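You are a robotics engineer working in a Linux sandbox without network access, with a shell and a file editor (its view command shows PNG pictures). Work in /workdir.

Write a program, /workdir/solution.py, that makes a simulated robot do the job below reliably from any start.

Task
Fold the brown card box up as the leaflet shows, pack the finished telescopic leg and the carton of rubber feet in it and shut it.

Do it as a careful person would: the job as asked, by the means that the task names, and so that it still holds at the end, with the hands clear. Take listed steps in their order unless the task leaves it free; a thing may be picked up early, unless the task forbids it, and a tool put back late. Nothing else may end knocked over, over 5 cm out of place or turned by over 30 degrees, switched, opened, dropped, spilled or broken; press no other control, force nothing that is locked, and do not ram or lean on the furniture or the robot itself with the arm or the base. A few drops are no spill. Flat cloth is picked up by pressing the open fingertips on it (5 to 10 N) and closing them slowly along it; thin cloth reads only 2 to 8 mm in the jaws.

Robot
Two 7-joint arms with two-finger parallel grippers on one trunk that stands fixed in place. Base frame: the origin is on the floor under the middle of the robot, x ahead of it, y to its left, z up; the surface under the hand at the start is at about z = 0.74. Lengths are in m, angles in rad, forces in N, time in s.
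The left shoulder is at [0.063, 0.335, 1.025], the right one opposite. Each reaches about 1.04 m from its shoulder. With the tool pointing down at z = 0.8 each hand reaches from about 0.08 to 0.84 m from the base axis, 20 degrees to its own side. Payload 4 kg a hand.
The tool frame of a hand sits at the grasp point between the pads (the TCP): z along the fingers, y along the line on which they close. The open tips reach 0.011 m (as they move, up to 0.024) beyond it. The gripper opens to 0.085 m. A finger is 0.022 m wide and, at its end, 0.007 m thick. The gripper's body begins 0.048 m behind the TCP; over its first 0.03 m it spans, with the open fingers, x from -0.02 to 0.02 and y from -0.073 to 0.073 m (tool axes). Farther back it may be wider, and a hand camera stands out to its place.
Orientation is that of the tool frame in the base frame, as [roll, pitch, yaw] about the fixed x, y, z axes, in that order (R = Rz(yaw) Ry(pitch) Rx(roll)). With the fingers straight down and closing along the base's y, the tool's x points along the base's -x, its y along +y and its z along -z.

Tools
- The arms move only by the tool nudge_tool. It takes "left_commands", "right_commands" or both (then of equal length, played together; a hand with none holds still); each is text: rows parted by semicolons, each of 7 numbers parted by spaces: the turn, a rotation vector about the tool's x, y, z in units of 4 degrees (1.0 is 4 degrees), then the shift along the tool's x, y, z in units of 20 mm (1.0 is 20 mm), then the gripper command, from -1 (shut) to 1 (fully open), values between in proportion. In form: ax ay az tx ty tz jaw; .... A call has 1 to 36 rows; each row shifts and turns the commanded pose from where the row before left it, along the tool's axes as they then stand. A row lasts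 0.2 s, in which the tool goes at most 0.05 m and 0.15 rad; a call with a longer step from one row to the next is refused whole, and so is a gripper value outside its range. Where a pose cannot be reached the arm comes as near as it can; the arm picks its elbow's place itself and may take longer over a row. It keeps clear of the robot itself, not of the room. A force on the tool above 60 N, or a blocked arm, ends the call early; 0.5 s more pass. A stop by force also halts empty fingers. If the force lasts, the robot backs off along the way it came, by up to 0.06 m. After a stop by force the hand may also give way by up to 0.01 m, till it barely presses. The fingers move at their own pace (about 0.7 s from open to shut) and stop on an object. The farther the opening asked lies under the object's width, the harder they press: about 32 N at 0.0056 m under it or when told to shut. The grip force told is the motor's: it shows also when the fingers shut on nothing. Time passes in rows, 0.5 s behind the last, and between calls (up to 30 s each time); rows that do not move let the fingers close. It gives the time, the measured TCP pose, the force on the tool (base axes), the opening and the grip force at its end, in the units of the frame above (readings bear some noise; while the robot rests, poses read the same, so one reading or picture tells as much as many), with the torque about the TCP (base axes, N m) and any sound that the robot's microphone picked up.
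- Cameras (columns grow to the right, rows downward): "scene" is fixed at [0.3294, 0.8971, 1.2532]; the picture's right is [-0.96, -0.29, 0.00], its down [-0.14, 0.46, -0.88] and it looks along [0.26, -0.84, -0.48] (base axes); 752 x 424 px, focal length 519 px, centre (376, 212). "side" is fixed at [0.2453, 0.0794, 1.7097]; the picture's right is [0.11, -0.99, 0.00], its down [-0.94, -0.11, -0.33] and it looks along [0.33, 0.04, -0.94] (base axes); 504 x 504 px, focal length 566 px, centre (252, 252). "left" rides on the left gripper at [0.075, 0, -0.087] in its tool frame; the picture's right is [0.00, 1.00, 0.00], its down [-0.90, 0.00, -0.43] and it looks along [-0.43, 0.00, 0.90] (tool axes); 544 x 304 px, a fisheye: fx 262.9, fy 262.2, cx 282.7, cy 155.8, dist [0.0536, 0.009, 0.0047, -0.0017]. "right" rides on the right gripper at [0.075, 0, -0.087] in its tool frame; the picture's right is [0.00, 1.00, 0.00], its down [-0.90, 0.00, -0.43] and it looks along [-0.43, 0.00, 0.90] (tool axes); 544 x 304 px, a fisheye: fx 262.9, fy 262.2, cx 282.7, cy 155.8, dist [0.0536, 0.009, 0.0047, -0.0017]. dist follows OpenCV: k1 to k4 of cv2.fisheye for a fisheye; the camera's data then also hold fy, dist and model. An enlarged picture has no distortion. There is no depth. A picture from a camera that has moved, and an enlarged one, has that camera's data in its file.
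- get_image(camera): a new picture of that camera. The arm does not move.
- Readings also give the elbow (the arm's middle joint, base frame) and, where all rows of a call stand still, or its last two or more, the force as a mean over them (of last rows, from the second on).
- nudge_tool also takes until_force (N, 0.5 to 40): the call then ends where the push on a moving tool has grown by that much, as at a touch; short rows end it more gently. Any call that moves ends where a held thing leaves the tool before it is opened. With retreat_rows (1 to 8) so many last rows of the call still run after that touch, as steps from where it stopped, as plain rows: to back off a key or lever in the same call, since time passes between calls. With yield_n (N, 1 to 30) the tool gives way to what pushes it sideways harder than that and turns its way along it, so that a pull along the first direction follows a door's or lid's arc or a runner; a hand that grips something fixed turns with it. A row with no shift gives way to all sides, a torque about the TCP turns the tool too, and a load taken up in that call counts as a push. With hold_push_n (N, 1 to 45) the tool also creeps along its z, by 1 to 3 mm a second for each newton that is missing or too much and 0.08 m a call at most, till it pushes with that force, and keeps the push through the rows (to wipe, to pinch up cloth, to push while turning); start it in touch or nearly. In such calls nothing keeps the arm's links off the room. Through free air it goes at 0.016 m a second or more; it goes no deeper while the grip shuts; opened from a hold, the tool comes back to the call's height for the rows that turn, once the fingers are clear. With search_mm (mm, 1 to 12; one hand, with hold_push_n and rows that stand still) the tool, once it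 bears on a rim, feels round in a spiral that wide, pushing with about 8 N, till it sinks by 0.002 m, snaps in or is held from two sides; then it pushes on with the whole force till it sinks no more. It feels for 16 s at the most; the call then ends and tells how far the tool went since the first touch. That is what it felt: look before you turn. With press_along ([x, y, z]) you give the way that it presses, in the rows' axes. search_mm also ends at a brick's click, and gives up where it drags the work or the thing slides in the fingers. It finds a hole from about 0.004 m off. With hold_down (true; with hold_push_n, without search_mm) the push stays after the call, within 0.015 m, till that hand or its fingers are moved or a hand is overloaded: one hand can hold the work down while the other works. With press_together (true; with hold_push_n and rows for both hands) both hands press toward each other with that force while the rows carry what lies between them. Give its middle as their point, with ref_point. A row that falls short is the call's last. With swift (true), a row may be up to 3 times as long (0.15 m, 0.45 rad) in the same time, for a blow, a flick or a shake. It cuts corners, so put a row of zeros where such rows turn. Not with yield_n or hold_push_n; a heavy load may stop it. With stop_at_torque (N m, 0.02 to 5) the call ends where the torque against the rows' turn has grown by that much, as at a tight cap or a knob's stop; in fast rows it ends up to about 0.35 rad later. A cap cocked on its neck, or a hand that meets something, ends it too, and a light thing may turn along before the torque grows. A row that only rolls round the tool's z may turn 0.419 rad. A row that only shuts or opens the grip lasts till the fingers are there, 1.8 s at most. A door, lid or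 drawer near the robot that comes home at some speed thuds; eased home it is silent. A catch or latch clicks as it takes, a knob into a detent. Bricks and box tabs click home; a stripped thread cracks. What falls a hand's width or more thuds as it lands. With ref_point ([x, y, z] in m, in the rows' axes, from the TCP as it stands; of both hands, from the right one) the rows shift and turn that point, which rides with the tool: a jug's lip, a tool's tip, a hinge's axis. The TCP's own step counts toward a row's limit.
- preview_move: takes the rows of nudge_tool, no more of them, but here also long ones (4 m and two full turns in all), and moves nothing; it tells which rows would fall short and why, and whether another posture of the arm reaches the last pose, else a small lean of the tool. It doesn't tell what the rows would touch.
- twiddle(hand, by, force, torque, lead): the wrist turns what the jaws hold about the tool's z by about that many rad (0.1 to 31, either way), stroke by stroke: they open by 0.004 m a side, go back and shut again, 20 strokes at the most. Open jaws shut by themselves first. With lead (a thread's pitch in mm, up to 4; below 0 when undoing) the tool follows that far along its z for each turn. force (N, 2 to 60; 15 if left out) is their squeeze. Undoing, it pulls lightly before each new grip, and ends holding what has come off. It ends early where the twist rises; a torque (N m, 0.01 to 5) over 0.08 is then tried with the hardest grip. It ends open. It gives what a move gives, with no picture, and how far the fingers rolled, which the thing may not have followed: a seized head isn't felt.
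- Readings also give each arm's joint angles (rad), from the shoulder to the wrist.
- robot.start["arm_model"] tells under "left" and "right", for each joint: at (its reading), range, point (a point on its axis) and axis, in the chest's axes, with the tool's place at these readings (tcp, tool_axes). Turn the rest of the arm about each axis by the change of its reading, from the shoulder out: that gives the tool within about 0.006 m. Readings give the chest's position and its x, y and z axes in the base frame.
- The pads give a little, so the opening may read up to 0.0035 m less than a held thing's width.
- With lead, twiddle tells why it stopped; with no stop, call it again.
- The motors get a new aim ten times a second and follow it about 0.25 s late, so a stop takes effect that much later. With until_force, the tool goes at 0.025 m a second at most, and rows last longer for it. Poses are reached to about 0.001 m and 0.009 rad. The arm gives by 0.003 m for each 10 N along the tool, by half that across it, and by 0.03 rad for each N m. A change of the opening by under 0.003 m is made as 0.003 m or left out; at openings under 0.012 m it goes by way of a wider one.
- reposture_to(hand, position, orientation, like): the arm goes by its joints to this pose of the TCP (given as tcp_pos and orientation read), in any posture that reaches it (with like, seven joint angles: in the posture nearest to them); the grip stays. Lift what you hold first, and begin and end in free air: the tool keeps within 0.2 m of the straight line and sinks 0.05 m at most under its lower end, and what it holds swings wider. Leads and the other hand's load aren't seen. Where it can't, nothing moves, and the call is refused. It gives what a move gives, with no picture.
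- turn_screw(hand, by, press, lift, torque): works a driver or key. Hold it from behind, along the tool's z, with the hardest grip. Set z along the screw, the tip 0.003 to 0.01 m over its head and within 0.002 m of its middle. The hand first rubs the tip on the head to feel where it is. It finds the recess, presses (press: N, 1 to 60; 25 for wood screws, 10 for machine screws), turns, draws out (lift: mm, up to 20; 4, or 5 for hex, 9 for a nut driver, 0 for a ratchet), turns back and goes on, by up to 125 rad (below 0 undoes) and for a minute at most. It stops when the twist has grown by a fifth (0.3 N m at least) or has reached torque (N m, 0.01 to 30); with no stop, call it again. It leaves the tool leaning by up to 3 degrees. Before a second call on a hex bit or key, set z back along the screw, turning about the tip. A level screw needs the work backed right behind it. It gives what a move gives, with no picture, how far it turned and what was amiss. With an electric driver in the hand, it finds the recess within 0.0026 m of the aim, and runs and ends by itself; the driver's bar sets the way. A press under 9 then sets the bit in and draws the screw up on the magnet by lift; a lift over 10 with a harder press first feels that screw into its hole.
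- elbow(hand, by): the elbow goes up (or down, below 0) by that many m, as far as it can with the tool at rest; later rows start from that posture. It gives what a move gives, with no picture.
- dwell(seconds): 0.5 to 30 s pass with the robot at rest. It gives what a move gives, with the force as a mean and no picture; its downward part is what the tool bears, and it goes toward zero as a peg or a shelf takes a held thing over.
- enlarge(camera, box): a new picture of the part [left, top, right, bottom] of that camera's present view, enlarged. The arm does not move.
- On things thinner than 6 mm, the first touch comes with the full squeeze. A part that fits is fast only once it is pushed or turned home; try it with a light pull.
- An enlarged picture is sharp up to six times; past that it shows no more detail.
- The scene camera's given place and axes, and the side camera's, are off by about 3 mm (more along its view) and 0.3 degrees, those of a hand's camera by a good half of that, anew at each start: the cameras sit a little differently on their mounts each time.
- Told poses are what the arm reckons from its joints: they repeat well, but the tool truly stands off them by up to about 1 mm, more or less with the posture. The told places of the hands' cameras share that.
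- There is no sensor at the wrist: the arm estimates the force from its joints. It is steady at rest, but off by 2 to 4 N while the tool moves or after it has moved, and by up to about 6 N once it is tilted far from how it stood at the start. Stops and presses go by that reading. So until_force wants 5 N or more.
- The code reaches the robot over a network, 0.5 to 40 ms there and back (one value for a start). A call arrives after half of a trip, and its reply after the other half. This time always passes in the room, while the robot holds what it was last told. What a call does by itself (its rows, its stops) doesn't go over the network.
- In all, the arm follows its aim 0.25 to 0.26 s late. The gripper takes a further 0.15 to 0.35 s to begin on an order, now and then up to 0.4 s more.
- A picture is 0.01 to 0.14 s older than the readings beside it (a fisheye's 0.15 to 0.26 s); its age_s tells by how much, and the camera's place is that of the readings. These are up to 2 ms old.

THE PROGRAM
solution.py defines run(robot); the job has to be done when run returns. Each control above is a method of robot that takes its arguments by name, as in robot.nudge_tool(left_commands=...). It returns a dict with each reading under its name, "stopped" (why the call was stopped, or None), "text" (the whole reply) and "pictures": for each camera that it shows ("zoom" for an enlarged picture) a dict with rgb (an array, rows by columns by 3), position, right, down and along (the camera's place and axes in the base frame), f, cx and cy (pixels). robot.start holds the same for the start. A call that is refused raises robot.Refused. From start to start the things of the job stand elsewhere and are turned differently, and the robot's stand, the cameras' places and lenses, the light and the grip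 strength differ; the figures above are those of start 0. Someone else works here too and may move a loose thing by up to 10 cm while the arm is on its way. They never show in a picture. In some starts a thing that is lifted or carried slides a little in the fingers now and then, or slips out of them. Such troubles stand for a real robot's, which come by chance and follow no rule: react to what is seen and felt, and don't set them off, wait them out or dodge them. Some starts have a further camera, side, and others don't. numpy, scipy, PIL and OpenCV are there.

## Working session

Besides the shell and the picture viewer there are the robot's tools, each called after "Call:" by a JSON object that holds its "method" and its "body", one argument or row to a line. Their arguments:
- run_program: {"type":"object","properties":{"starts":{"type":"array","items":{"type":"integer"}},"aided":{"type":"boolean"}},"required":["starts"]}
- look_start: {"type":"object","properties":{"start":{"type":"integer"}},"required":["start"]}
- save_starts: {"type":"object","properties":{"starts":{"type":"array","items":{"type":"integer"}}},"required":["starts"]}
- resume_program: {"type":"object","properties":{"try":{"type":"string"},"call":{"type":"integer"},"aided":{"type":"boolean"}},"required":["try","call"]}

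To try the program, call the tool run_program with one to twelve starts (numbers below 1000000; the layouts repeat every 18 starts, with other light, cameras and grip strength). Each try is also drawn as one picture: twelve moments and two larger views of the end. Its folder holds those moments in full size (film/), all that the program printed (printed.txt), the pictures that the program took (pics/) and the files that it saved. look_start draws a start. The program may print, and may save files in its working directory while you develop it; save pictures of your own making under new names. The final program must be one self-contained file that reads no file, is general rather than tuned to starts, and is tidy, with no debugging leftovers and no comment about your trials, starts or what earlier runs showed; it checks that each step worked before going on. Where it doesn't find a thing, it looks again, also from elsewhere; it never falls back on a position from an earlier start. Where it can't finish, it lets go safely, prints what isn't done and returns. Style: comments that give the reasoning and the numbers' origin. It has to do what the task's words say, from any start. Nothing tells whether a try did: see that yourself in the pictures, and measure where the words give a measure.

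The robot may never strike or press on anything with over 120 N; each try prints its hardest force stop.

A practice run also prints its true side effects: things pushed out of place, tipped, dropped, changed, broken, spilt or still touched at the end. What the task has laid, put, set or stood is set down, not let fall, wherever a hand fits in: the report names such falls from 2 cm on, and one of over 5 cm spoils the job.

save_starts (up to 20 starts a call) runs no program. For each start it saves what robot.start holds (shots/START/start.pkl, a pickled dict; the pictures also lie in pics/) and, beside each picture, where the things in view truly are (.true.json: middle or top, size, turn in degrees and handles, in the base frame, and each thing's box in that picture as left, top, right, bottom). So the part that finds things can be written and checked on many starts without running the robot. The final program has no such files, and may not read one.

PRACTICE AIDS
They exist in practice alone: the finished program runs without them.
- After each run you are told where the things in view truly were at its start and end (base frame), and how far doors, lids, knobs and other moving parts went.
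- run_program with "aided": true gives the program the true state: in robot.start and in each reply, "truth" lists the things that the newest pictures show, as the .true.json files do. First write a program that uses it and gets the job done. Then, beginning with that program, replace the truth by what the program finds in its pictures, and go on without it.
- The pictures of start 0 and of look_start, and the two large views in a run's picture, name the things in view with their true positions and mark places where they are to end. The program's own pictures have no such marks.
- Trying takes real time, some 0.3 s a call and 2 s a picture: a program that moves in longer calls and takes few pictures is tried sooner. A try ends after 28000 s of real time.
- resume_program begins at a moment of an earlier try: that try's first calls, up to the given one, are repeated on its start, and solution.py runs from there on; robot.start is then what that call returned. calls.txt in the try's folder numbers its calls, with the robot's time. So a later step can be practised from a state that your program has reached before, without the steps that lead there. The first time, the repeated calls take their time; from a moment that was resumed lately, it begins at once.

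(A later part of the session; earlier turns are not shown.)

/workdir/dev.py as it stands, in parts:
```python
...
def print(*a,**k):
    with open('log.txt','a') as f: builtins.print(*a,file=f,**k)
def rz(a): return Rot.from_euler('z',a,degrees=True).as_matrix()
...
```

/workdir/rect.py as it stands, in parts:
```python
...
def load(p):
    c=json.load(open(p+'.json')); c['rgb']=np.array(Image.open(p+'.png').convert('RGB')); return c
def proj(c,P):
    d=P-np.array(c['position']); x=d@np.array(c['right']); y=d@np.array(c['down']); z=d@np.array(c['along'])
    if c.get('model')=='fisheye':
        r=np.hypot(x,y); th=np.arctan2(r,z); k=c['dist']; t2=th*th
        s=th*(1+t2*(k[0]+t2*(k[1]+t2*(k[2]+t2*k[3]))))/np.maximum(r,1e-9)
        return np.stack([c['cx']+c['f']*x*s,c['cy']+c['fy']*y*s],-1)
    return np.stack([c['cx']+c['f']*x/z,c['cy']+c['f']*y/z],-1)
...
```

```bash
cd /workdir && for n in 025 026 027 028 033 037 039; do echo "=== $n"; cat runs/${n}_start8/solution.py; done; cat rect.py top.py last.sh mos.py
```

```text
=== 025
import sys; sys.path.insert(0,'/workdir')
from steps import *
def run(robot):
    g=Job(robot); g.see()
    g.repose('left',*g.T((0,168,180),tool(-Z,Y))[:2]); g.repose('right',*g.T((0,-60,180),holdR(-1))[:2])
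    g.hold('right',0,-45,holdR(-1)); g.see(); side(g,1)
    g.mv('right',[g.T((0,-45,90),holdR(-1)),g.T((0,-168,90),tool(-Z,-Y))])
    g.hold('left',0,45,holdR(1)); g.see(1); side(g,-1)
    for e in (-1,1): g.see(); ear(g,-1,e)
    g.mv('left',[g.T((0,45,90),holdR(1)),g.T((0,150,100),tool(-Z,X))])
    g.hold('right',0,-30,holdR(-1))
    for e in (-1,1): g.see(); ear(g,1,e)
    front(g); g.mute=('back',)
    R=tool(-Z,-Y); h='right'
    g.mv(h,[g.T((-100,-120,130),R,45),g.T((-215,0,130),R,45),g.T((-215,0,56),R,45)]); g.show('start')
    g.mv(h,[rollpose(g,*x) for x in [(25,0,38,0,45),(40,0,38,0,45),(50,0,40,5,45),(60,0,42,10,45),(70,0,42,15,45),(80,0,42,20,45),(90,0,42,20,45)]],v=0.05)
    for th,rho,r,tau,gap in [(91,15,43,20,50),(91,30,43,20,55),(91,45,43,20,55),(91,60,43,20,55),(90,75,43,20,55),(89,85,43,20,55),(88,95,43,15,55),(88,105,42,10,52),(90,120,41,5,46),(90,135,40,0,38),(90,150,40,0,29),(90,160,40,0,23),(90,170,40,0,16),(90,180,40,0,9),(90,180,40,0,3)]:
        r=g.mv(h,rollpose(g,th,rho,r,tau,gap),v=0.05); g.show('%d %d w%.1f G%.0f'%(th,rho,g.last['right_gripper_width']*1000,g.last['right_grasp_force']))
        if rho in (75,105,135,160) or gap==3: g.zoom('scene',g.W(-50,0,50),0.2,'a%03d'%rho)
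    g.mv(h,(None,None,-0.3),pad=3); g.up(h,100); g.show('free'); g.zoom('scene',g.W(-50,0,50),0.2,'b')
=== 026
import sys; sys.path.insert(0,'/workdir')
from steps import *
def run(robot):
    g=Job(robot); g.see(1); g.mute=('back',)
    R=tool(-Z,-Y); h='right'
    def st(t): g.show('%s w%.1f G%.0f'%(t,g.last['right_gripper_width']*1000,g.last['right_grasp_force']))
    st('at')
    for u,z,gap in [(-51,17,34),(-52,13,31),(-54,10,27),(-56,9,22),(-58,9,17),(-60,9,12),(-63,9,6),(-63,9,0)]:
        r=g.mv(h,g.T((u,0,z),R,gap),v=0.05,pad=2); st('gap%d'%gap)
    g.wait(2); st('wait')
    g.zoom('scene',g.W(-50,0,50),0.2,'a')
    for dz in (2,2,2):
        g.rel(h,(0,0,dz)); st('up')
    g.mv(h,(None,None,-0.3),pad=3); g.up(h,100); g.show('free'); g.zoom('scene',g.W(-50,0,50),0.2,'b')
=== 027
import sys; sys.path.insert(0,'/workdir')
from steps import *
def run(robot):
    g=Job(robot); g.see(1); g.mute=('ear','side')
    R=tool(-Z,-Y); h='right'
    def st(t): g.show('%s w%.1f G%.0f'%(t,g.last['right_gripper_width']*1000,g.last['right_grasp_force']))
    g.mv(h,g.T((-62,0,80),R),pad=4); g.mv(h,g.T((-62,0,62),R))
    r=g.mv(h,g.T((-62,0,50),R),until_force=6,v=0.01); st('touch')
    for i in range(4): r=g.rel(h,(0,0,-3),v=0.02); st('press')
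    print(r['text'], r.keys())
    g.up(h,80); st('free')
    HR=tool(rax(Y,20)@-Z,X)
    g.up('left',100); g.hold('left',175,20,HR,30); g.see()
    g.mv(h,g.T((-63,-20,80),R,35),pad=3); g.mv(h,g.T((-63,-20,25),R,35)); g.mv(h,g.T((-63,-20,25),R,0),pad=5); st('pinch')
    H0=np.array([66.5,0,1.5])
    P=lambda a,gap=0:g.T(H0+rax(Y,a)@(np.array([-63,-20,25])-H0),rax(Y,a)@R,gap)
    for a in (5,10,15,20,25,30,35,40,45):
        g.mv(h,P(a),v=0.06); st('a%d'%a)
    g.zoom('scene',g.W(50,0,80),0.35,'a')
    g.wait(3)
    g.mv(h,[P(a) for a in (35,22)],v=0.06); g.mv(h,P(22,30),pad=4); st('open')
    g.mv(h,(g.cmd[h][0]-g.cmd[h][1][:,2]*0.06,None)); st('free')
    g.zoom('scene',g.W(50,0,80),0.35,'b')
=== 028
import sys; sys.path.insert(0,'/workdir')
from steps import *
def run(robot):
    g=Job(robot); g.see(1); g.mute=('ear','side','inner','top','front')
    R=tool(-Z,-Y); h='right'
    def st(t): g.show('%s w%.1f'%(t,g.last['right_gripper_width']*1000))
    g.mv(h,g.T((-63,-45,80),R,35),pad=3); g.mv(h,g.T((-63,-45,25),R,35)); g.mv(h,g.T((-63,-45,25),R,0),pad=5); st('pinch')
    g.up('left',120); g.mv('left',g.T((90,130,140),holdR(1)))
    setframe(g,0.37,0.19,0)
    g.mv(h,g.T((-63,-45,26),R,0),v=0.06); g.see(1); st('moved')
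    g.hold('left',160,50,holdR(1),30); g.see()
    H0=np.array([66.5,0,1.5])
    P=lambda a,gap=0:g.T(H0+rax(Y,a)@(np.array([-63,-45,25])-H0),rax(Y,min(a,35))@R,gap)
    g.mv(h,[P(a) for a in range(5,46,5)],v=0.06); st('a45')
    g.wait(3)
    g.mv(h,[P(a) for a in (35,22)],v=0.06); g.mv(h,P(22,30),pad=4); st('open')
    g.mv(h,(g.cmd[h][0]-g.cmd[h][1][:,2]*0.06,None)); st('free')
    Q=lambda a,d=0:g.T(H0+133*np.array([-c(a),0,sn(a)])+np.array([-8-d,-45,-18]),R,0)
    g.mv(h,[g.T((-85,-45,130),R,0),Q(18,15)])
    g.mv(h,[Q(a) for a in range(20,61,10)],v=0.08); st('60')
    g.mv(h,[Q(a) for a in (70,80,90,94)],v=0.08); g.wait(5); st('90')
    g.zoom('scene',g.W(100,0,80),0.3,'a')
    g.mv(h,[Q(a) for a in (80,70,60,50,40)],v=0.08); g.rel(h,(-15,0,0)); st('free')
    g.up(h,200)
    g.mv(h,g.T((190,-160,200),R)); seelid(g,1)
    fold(g,h,R,(198,-91.5,1.5),-Y,46,150)
    g.zoom('scene',g.W(100,0,80),0.3,'b')
=== 033
import sys; sys.path.insert(0,'/workdir')
from steps import *
def run(robot):
    g=Job(robot); g.look(); g.look('scene'); g.mute=('ear','side','inner','top','front'); seelid(g,1)
    g.up('left',100); g.mv('left',g.T((198,160,110),tool(-Z,Y)))
    g.hold('right',175,-30,holdR(-1),30); seelid(g,1)
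    fold(g,'left',tool(-Z,Y),(198,91.5,1.5),Y,46,150)
    g.mv('left',g.T((300,50,110),tool(-Z,X))); seelid(g,1)
    fold(g,'left',tool(-Z,X),(242.5,45,1.5),X,46,102)
    g.up('left',150); g.mv('left',g.T((290,120,200),tool(-Z,Y),85)); g.up('right',200)
    rockdown(g); corner(g)
    g.zoom('scene',g.W(100,0,80),0.3,'b')
=== 037
import sys; sys.path.insert(0,'/workdir')
from steps import *
def run(robot):
    g=Job(robot); g.look(); g.look('scene'); g.mute=('ear','inner','top','front','side'); seelid(g,1)
    rockdown(g,a3=40); brace(g); g.arms(); close(g)
=== 039
import sys; sys.path.insert(0,'/workdir')
from steps import *
def run(robot):
    g=Job(robot); g.look(); g.look('scene'); g.mute=('ear','inner','top','front','side'); g.see(1)
    close(g)
import numpy as np, cv2, json
from PIL import Image
def load(p):
    c=json.load(open(p+'.json')); c['rgb']=np.array(Image.open(p+'.png').convert('RGB')); return c
def proj(c,P):
    d=P-np.array(c['position']); x=d@np.array(c['right']); y=d@np.array(c['down']); z=d@np.array(c['along'])
    if c.get('model')=='fisheye':
        r=np.hypot(x,y); th=np.arctan2(r,z); k=c['dist']; t2=th*th
        s=th*(1+t2*(k[0]+t2*(k[1]+t2*(k[2]+t2*k[3]))))/np.maximum(r,1e-9)
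        return np.stack([c['cx']+c['f']*x*s,c['cy']+c['fy']*y*s],-1)
    return np.stack([c['cx']+c['f']*x/z,c['cy']+c['f']*y/z],-1)
if __name__=='__main__':
    c=load('runs/002_start5/pics/005_zoom')
    S=3000
    u=np.arange(-0.2,0.31,1/S); v=np.arange(0.17,-0.17,-1/S)
    U,V=np.meshgrid(u,v); a=np.radians(-0.3)
    P=np.stack([0.401+U*np.cos(a)-V*np.sin(a),0.141+U*np.sin(a)+V*np.cos(a),0*U+0.743],-1)
    m=(proj(c,P)-0.5).astype(np.float32)
    im=cv2.remap(c['rgb'],m[...,0],m[...,1],cv2.INTER_CUBIC)
    im=np.clip(im*1.4,0,255).astype(np.uint8)
    for x in np.arange(-0.2,0.31,0.02):
        X=int(round((x+0.2)*S)); im[:,X]=im[:,X]*0.7; cv2.putText(im,'%d'%round(x*1000),(X+2,12),0,0.4,(0,0,255))
    for y in np.arange(-0.16,0.17,0.02):
        Y=int(round((0.17-y)*S)); im[Y]=im[Y]*0.7; cv2.putText(im,'%d'%round(y*1000),(2,Y-2),0,0.4,(0,0,255))
    Image.fromarray(im).save('v1.png')
import sys,numpy as np,cv2
from rect import *
from PIL import Image
def top(c,z=0.74,S=400,x0=0.1,x1=1.15,y0=-0.7,y1=0.7):
    x=np.arange(x1,x0,-1/S); y=np.arange(y1,y0,-1/S); Y,X=np.meshgrid(y,x)
    m=(proj(c,np.stack([X,Y,0*X+z],-1))-0.5).astype(np.float32)
    im=cv2.remap(c['rgb'],m[...,0],m[...,1],cv2.INTER_LINEAR)
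    for xx in np.arange(0.2,1.11,0.1): i=int((x1-xx)*S); im[i]=im[i]*0.6+(np.array([100,0,0]) if abs(xx-0.3)<.01 or abs(xx-.8)<.01 else 0)
    for yy in np.arange(-0.6,0.61,0.1): j=int((y1-yy)*S); im[:,j]=im[:,j]*0.6+(np.array([100,0,0]) if abs(yy)<.01 else 0)
    return im
if __name__=='__main__':
    ims=[]
    for n in sys.argv[1:]:
        im=top(load('shots/%s/pics/000_scene'%n),S=340); cv2.putText(im,n,(5,20),0,0.7,(255,255,0),2); ims.append(im)
    Image.fromarray(np.vstack([np.hstack(ims[i:i+3]) for i in range(0,len(ims),3)])).save('v1.png')
#!/bin/bash
d=$(ls -d /workdir/runs/* | tail -1); echo $d; cat $d/log.txt | grep -v 'STOP.*changed' | cut -c1-${1:-220}
import sys,glob,os
from PIL import Image, ImageDraw
a=sys.argv[1:]; cols=int(a[0]); w=int(a[1]); d=sorted(glob.glob('/workdir/runs/*'))[-1]
fs=[]
for n in a[2:]: fs+=sorted(glob.glob(n if '/' in n and os.path.exists(n.split('/')[0]) and not n.startswith('pics') else d+'/'+n+'.png'))
ims=[Image.open(f).convert('RGB') for f in fs]; ims=[i.resize((w,int(w*i.height/i.width)),Image.LANCZOS) for i in ims]; h=max(i.height for i in ims)
M=Image.new('RGB',(cols*w,h*((len(ims)+cols-1)//cols)))
for k,i in enumerate(ims): ImageDraw.Draw(i).text((3,3),os.path.basename(fs[k])[:-4],fill=(255,0,0)); M.paste(i,(k%cols*w,k//cols*h))
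M.save('/workdir/v1.png')
```

```bash
cd /workdir && python3 mos.py 2 752 shots/8/pics/000_scene.png shots/8/pics/000_side.png shots/8/pics/000_left.png shots/8/pics/000_right.png; cat shots/8/pics/000_side.true.json | python3 -c "
import json,sys
d=json.load(sys.stdin)
for t in (d if isinstance(d,list) else d.get('things')): print(json.dumps(t)[:330])
"; cat shots/8/pics/000_left.json; ls runs/039_start8 runs/039_start8/pics
```

```text
{"name": "brown card box", "centre": [0.463, 0.151, 0.741], "size": [0.193, 0.133, 0.003], "yaw": -81.0, "tilt": 0, "foot_top_z": [0.74, 0.743], "box": [194, 243, 296, 343]}
{"name": "finished telescopic leg", "centre": [0.431, -0.073, 0.76], "size": [0.163, 0.024, 0.022], "yaw": 3.0, "tilt": 0, "foot_top_z": [0.749, 0.771], "box": [306, 216, 359, 271]}
{"name": "brown card box inside", "top": [0.465, 0.151, 0.743], "size": [0.166, 0.096], "yaw": -81.0}
{"name": "carton of rubber feet", "centre": [0.43, -0.136, 0.76], "size": [0.064, 0.04, 0.023], "yaw": 3.0, "tilt": 0, "foot_top_z": [0.749, 0.772], "box": [336, 211, 369, 244]}
{"name": "brown card box left back ear", "centre": [0.535, 0.287, 0.741], "handles": [[0.559, 0.28, 0.741]], "moves": "turns", "axis": [0.15, -0.99, 0.0], "pivot": [0.506, 0.283, 0.741], "now": 0.0, "shut_open": [90.0, 0.0], "box": [163, 285, 193, 318]}
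{"name": "brown card box left side", "centre": [0.444, 0.273, 0.741], "moves": "turns", "axis": [0.99, 0.15, 0.0], "pivot": [0.448, 0.246, 0.741], "now": 0.0, "shut_open": [90.0, 0.0], "box": [177, 302, 235, 360]}
{"name": "order board", "centre": [0.439, -0.105, 0.752], "size": [0.13, 0.2, 0.025], "yaw": -87.0, "tilt": 0, "foot_top_z": [0.74, 0.765], "box": [290, 186, 389, 284]}
{"name": "brown card box left lid wing", "centre": [0.628, 0.289, 0.741], "handles": [[0.638, 0.309, 0.741]], "moves": "turns", "axis": [0.99, 0.15, 0.0], "pivot": [0.628, 0.27, 0.741], "now": 0.0, "shut_open": [90.0, 0.0], "box": [137, 250, 177, 285]}
{"name": "brown card box left front ear", "centre": [0.353, 0.258, 0.741], "handles": [[0.332, 0.244, 0.741]], "moves": "turns", "axis": [-0.15, 0.99, 0.0], "pivot": [0.381, 0.264, 0.741], "now": -0.0, "shut_open": [90.0, 0.0], "box": [218, 343, 254, 376]}
{"name": "brown card box back wall", "centre": [0.555, 0.165, 0.741], "moves": "turns", "axis": [0.15, -0.99, 0.0], "pivot": [0.529, 0.161, 0.741], "now": -0.0, "shut_open": [90.0, 0.0], "box": [177, 228, 254, 300]}
{"name": "brown card box right side", "centre": [0.482, 0.029, 0.741], "moves": "turns", "axis": [-0.99, -0.15, 0.0], "pivot": [0.478, 0.056, 0.741], "now": 0.0, "shut_open": [90.0, 0.0], "box": [255, 229, 311, 280]}
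{"name": "brown card box lid", "centre": [0.642, 0.179, 0.741], "moves": "turns", "axis": [0.15, -0.99, 0.0], "pivot": [0.581, 0.169, 0.741], "now": -0.0, "shut_open": [90.0, 0.0], "box": [143, 197, 236, 283]}
{"name": "brown card box right back ear", "centre": [0.573, 0.043, 0.741], "handles": [[0.595, 0.051, 0.741]], "moves": "turns", "axis": [0.15, -0.99, 0.0], "pivot": [0.544, 0.038, 0.741], "now": 0.0, "shut_open": [90.0, 0.0], "box": [238, 216, 270, 243]}
{"name": "brown card box right front ear", "centre": [0.39, 0.015, 0.741], "handles": [[0.367, 0.016, 0.741]], "moves": "turns", "axis": [-0.15, 0.99, 0.0], "pivot": [0.419, 0.019, 0.741], "now": -0.0, "shut_open": [90.0, 0.0], "box": [296, 265, 327, 297]}
{"name": "brown card box front wall", "centre": [0.371, 0.137, 0.741], "moves": "turns", "axis": [-0.15, 0.99, 0.0], "pivot": [0.397, 0.141, 0.741], "now": -0.0, "shut_open": [90.0, 0.0], "box": [236, 281, 314, 361]}
{"name": "brown card box lid flap", "centre": [0.724, 0.191, 0.741], "handles": [[0.739, 0.194, 0.741]], "moves": "turns", "axis": [0.15, -0.99, 0.0], "pivot": [0.703, 0.188, 0.741], "now": 0.0, "shut_open": [90.0, 0.0], "box": [136, 190, 199, 246]}
{"position": [0.442, 0.3538, 1.064], "right": [-0.0006, 1.0, -0.0004], "down": [0.9022, 0.0007, 0.4314], "along": [0.4314, -0.0001, -0.9022], "f": 262.9, "cx": 282.7, "cy": 155.8, "fy": 262.2, "dist": [0.0536, 0.009, 0.0047, -0.0017], "model": "fisheye", "age_s": 0.22}runs/039_start8:
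a.png
b.png
c.png
calls.txt
d.png
film
film.png
log.txt
pics
printed.txt
solution.py

runs/039_start8/pics:
313_side.json
313_side.png
314_side.json
314_side.png
315_scene.json
315_scene.png
316_side.json
316_side.png
320_scene.json
320_scene.png
321_zoom.json
321_zoom.png
329_scene.json
329_scene.png
330_zoom.json
330_zoom.png
334_scene.json
334_scene.png
335_zoom.json
335_zoom.png
346_scene.json
346_scene.png
347_zoom.json
347_zoom.png
```

View /workdir/v1.png

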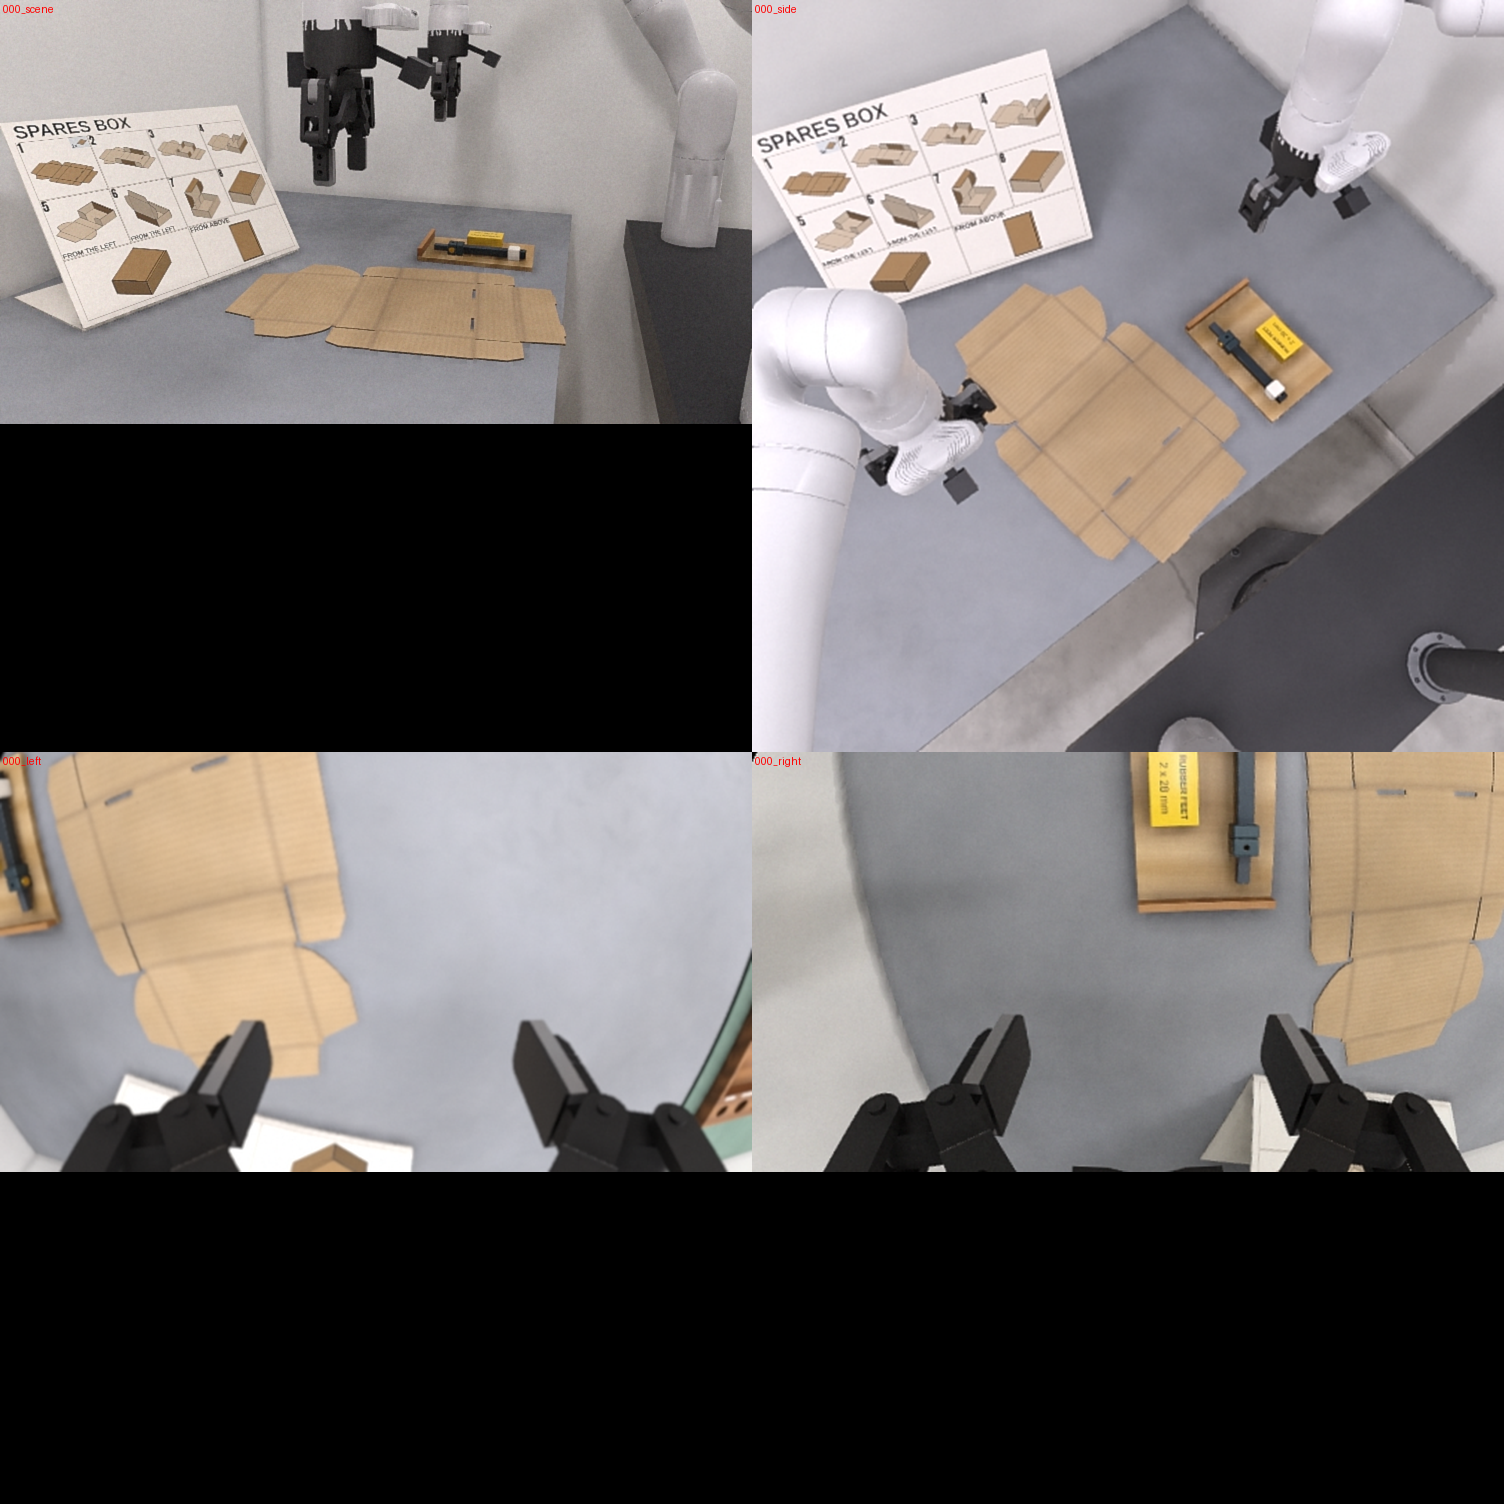

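```bash
cd /workdir && cat > /tmp/st.py <<'E'
import pickle,json,numpy as np,sys
sys.path.insert(0,'/workdir')
from rect import *
from dev import rz
import builtins
for n in range(36):
    st=pickle.load(open(f'shots/{n}/start.pkl','rb'))
    T={}
    for cam in ('scene','side','left','right'):
        d=json.load(open(f'shots/{n}/pics/000_{cam}.true.json')); d=d if isinstance(d,list) else d['things']
        for t in d: T[t['name']]=t
    b=T['brown card box']; o=np.array([*b['centre'][:2],.743]); R=rz(b['yaw']+90)
    s='%2d box %.2f %.2f %3d '%(n,*o[:2],b['yaw']+90)
    if n<18:
        bo=T['order board']; s+='board %.2f %.2f %4d L%s R%s j7 %.1f %.1f '%(*bo['centre'][:2],bo['yaw'],np.round(st['left_tcp_pos'],2),np.round(st['right_tcp_pos'],2),st['left_joint angles'][6],st['right_joint angles'][6])
    for cam in ('scene','left','right'):
        c=st['pictures'][cam]; im=c['rgb'].astype(float)
        g=np.stack(np.meshgrid(np.linspace(-.15,.22,20),np.linspace(-.08,.08,9),[0]),-1).reshape(-1,3)
        q=proj(c,g@R.T+o).astype(int); ok=(q[:,0]>=0)&(q[:,0]<im.shape[1])&(q[:,1]>=0)&(q[:,1]<im.shape[0])
        br=(im[...,0]-im[...,2])/(im[...,0]+im[...,2]+10); v=im.mean(2)
        cb=np.median(br[q[ok,1],q[ok,0]]) if ok.sum()>10 else np.nan; cv=np.median(v[q[ok,1],q[ok,0]]) if ok.sum()>10 else 0
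        g=np.stack(np.meshgrid(np.linspace(.35,.7,20),np.linspace(-.4,.6,30),[.74]),-1).reshape(-1,3)
        q=proj(c,g).astype(int); ok=(q[:,0]>=0)&(q[:,0]<im.shape[1])&(q[:,1]>=0)&(q[:,1]<im.shape[0])
        B=br[q[ok,1],q[ok,0]];V=v[q[ok,1],q[ok,0]]; m=(B<.1)&(V>60)
        s+='| %.2f %3d t %.2f %3d'%(cb,cv,np.median(B[m]),np.median(V[m]))
    builtins.print(s)
E
python3 /tmp/st.py
```

```text
 0 box 0.52 0.21  35 board 0.55 -0.11 -148 L[0.51 0.36 1.06] R[ 0.52 -0.14  1.03] j7 -2.7 2.5 | 0.25 111 t 0.01 100| 0.19 202 t -0.01 195| 0.22 169 t 0.02 146
 1 box 0.38 0.16  29 board 0.47 -0.13  -68 L[0.46 0.29 1.06] R[ 0.52 -0.14  1.01] j7 2.2 2.5 | 0.18 156 t -0.04 134| 0.19 167 t -0.02 150| 0.18 182 t -0.02 161
 2 box 0.56 0.17  81 board 0.58 -0.20 -116 L[0.48 0.25 1.02] R[ 0.51 -0.19  1.01] j7 2.5 2.5 | 0.26 171 t 0.05 158| 0.22 191 t 0.02 181| 0.21 182 t 0.02 160
 3 box 0.43 0.15   6 board 0.37 -0.19    1 L[0.48 0.25 1.01] R[ 0.49 -0.24  1.06] j7 2.5 2.5 | 0.17 154 t -0.05 137| 0.17 184 t -0.03 167| 0.10 217 t -0.11 184
 4 box 0.41 0.15  23 board 0.46 -0.16  -15 L[0.55 0.31 0.99] R[ 0.5  -0.21  0.97] j7 2.5 2.5 | 0.20 141 t -0.01 129| 0.18 200 t -0.02 192| 0.18 205 t -0.02 163
 5 box 0.40 0.14   0 board 0.41 -0.10  -89 L[0.57 0.39 0.97] R[ 0.45 -0.09  1.06] j7 -2.7 2.5 | 0.20 138 t -0.02 122| 0.20 188 t -0.00 191| 0.19 204 t -0.01 175
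 6 box 0.40 0.18 -19 board 0.46 -0.11  -53 L[0.55 0.4  1.  ] R[ 0.45 -0.09  1.06] j7 -2.6 2.4 | 0.19 163 t -0.02 140| 0.20 179 t -0.01 175| 0.19 185 t -0.01 156
 7 box 0.39 0.16  60 board 0.35 -0.19  171 L[0.48 0.25 1.08] R[ 0.51 -0.2   1.  ] j7 2.8 2.5 | 0.17 137 t -0.05 121| 0.16 165 t -0.05 152| 0.15 177 t -0.05 144
 8 box 0.46 0.15   9 board 0.44 -0.10  -87 L[0.52 0.35 0.98] R[ 0.52 -0.16  0.99] j7 2.5 2.5 | 0.21 143 t -0.01 124| 0.18 183 t -0.02 189| 0.20 165 t -0.01 138Traceback (most recent call last):
  File "/tmp/st.py", line 15, in <module>
    bo=T['order board']; s+='board %.2f %.2f %4d L%s R%s j7 %.1f %.1f '%(*bo['centre'][:2],bo['yaw'],np.round(st['left_tcp_pos'],2),np.round(st['right_tcp_pos'],2),st['left_joint angles'][6],st['right_joint angles'][6])
       ~^^^^^^^^^^^^^^^
KeyError: 'order board'
```

```bash
cd /workdir && sed -i "s/bo=T\['order board'\];/bo=T.get('order board',{'centre':[0,0],'yaw':0});/" /tmp/st.py && python3 /tmp/st.py | tail -27
```

```text
 9 box 0.40 0.18 -17 board 0.00 0.00    0 L[0.5  0.22 0.97] R[ 0.53 -0.13  1.03] j7 2.5 2.5 | 0.20 164 t -0.02 140| 0.20 187 t 0.00 166| 0.18 165 t -0.02 143
10 box 0.43 0.22   8 board 0.40 -0.15   38 L[0.57 0.39 0.98] R[ 0.52 -0.17  1.02] j7 -2.7 2.5 | 0.17 141 t -0.05 128| 0.19 182 t -0.01 172| 0.16 173 t -0.05 146
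11 box 0.52 0.12  16 board 0.42 -0.17 -163 L[0.44 0.14 1.04] R[ 0.5  -0.22  1.03] j7 2.4 2.5 | 0.20 141 t -0.02 132| 0.19 184 t -0.02 178| 0.20 189 t -0.00 165
12 box 0.54 0.18  55 board 0.43 -0.16 -156 L[0.47 0.27 1.07] R[ 0.53 -0.12  1.  ] j7 2.8 2.5 | 0.22 147 t 0.00 134| 0.12 198 t -0.08 185| 0.19 179 t -0.00 158
13 box 0.38 0.11  14 board 0.36 -0.20  114 L[0.49 0.23 0.99] R[ 0.42 -0.18  1.08] j7 2.6 2.5 | 0.18 132 t -0.05 116| 0.19 179 t -0.01 170| 0.17 155 t -0.04 137
14 box 0.48 0.12  71 board 0.44 -0.17   -6 L[0.49 0.24 0.99] R[ 0.5  -0.21  0.99] j7 2.7 2.5 | 0.18 188 t -0.03 175| 0.18 162 t -0.02 152| 0.21 182 t 0.00 150
15 box 0.41 0.18  87 board 0.46 -0.15 -177 L[0.46 0.28 1.02] R[ 0.52 -0.17  0.98] j7 2.6 2.5 | 0.19 178 t -0.01 159| 0.18 185 t -0.01 167| 0.19 191 t 0.01 169
16 box 0.47 0.20  -5 board 0.45 -0.14  -71 L[0.5  0.22 1.  ] R[ 0.51 -0.19  0.98] j7 2.6 2.5 | 0.18 168 t -0.04 143| 0.16 206 t -0.04 188| 0.14 173 t -0.06 147
17 box 0.53 0.19  83 board 0.47 -0.20  -86 L[0.49 0.23 1.05] R[ 0.51 -0.2   1.04] j7 2.4 2.5 | 0.19 151 t -0.03 142| 0.19 207 t -0.00 188| 0.19 158 t -0.01 139
18 box 0.52 0.21  35 | 0.20 152 t -0.02 131| 0.18 169 t -0.02 151| 0.18 170 t -0.02 141
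19 box 0.38 0.16  29 | 0.15 154 t -0.07 146| 0.13 189 t -0.07 171| 0.14 184 t -0.06 150
20 box 0.56 0.17  81 | 0.27 149 t 0.03 111| 0.18 189 t -0.01 159| 0.20 211 t 0.02 169
21 box 0.43 0.15   6 | 0.19 144 t -0.03 113| 0.16 176 t -0.04 160| 0.16 184 t -0.05 150
22 box 0.41 0.15  23 | 0.20 141 t -0.01 126| 0.20 186 t -0.00 168| 0.20 175 t -0.00 148
23 box 0.40 0.14   0 | 0.22 146 t 0.00 128| 0.17 154 t -0.03 142| 0.18 211 t -0.01 187
24 box 0.40 0.18 -19 | 0.20 134 t -0.03 116| 0.20 212 t 0.01 200| 0.18 172 t -0.02 144
25 box 0.39 0.16  60 | 0.17 174 t -0.04 157| 0.16 195 t -0.03 176| 0.16 205 t -0.04 177
26 box 0.46 0.15   9 | 0.20 145 t -0.03 126| 0.19 153 t -0.03 147| 0.16 195 t -0.04 169
27 box 0.40 0.18 -17 | 0.18 143 t -0.04 122| 0.17 175 t -0.05 154| 0.21 163 t 0.00 140
28 box 0.43 0.22   8 | 0.17 171 t -0.04 145| 0.18 199 t -0.02 173| 0.09 201 t -0.11 188
29 box 0.52 0.12  16 | 0.24 130 t 0.01 126| 0.20 206 t 0.02 206| 0.15 213 t 0.02 201
30 box 0.54 0.18  55 | 0.16 152 t -0.06 136| 0.12 158 t -0.09 150| 0.16 184 t -0.05 162
31 box 0.38 0.11  14 | 0.23 148 t 0.01 132| 0.22 181 t 0.02 170| 0.21 212 t 0.04 191
32 box 0.48 0.12  71 | 0.14 159 t -0.07 150| 0.21 199 t 0.02 180| 0.19 164 t -0.01 141
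33 box 0.41 0.18  87 | 0.17 165 t -0.05 143| 0.29 194 t 0.08 152| 0.17 173 t -0.02 151
34 box 0.47 0.20  -5 | 0.19 154 t -0.03 138| 0.21 176 t 0.00 161| 0.14 151 t -0.07 137
35 box 0.53 0.19  83 | 0.19 148 t -0.03 132| 0.18 174 t -0.03 157| 0.14 171 t -0.07 147
```

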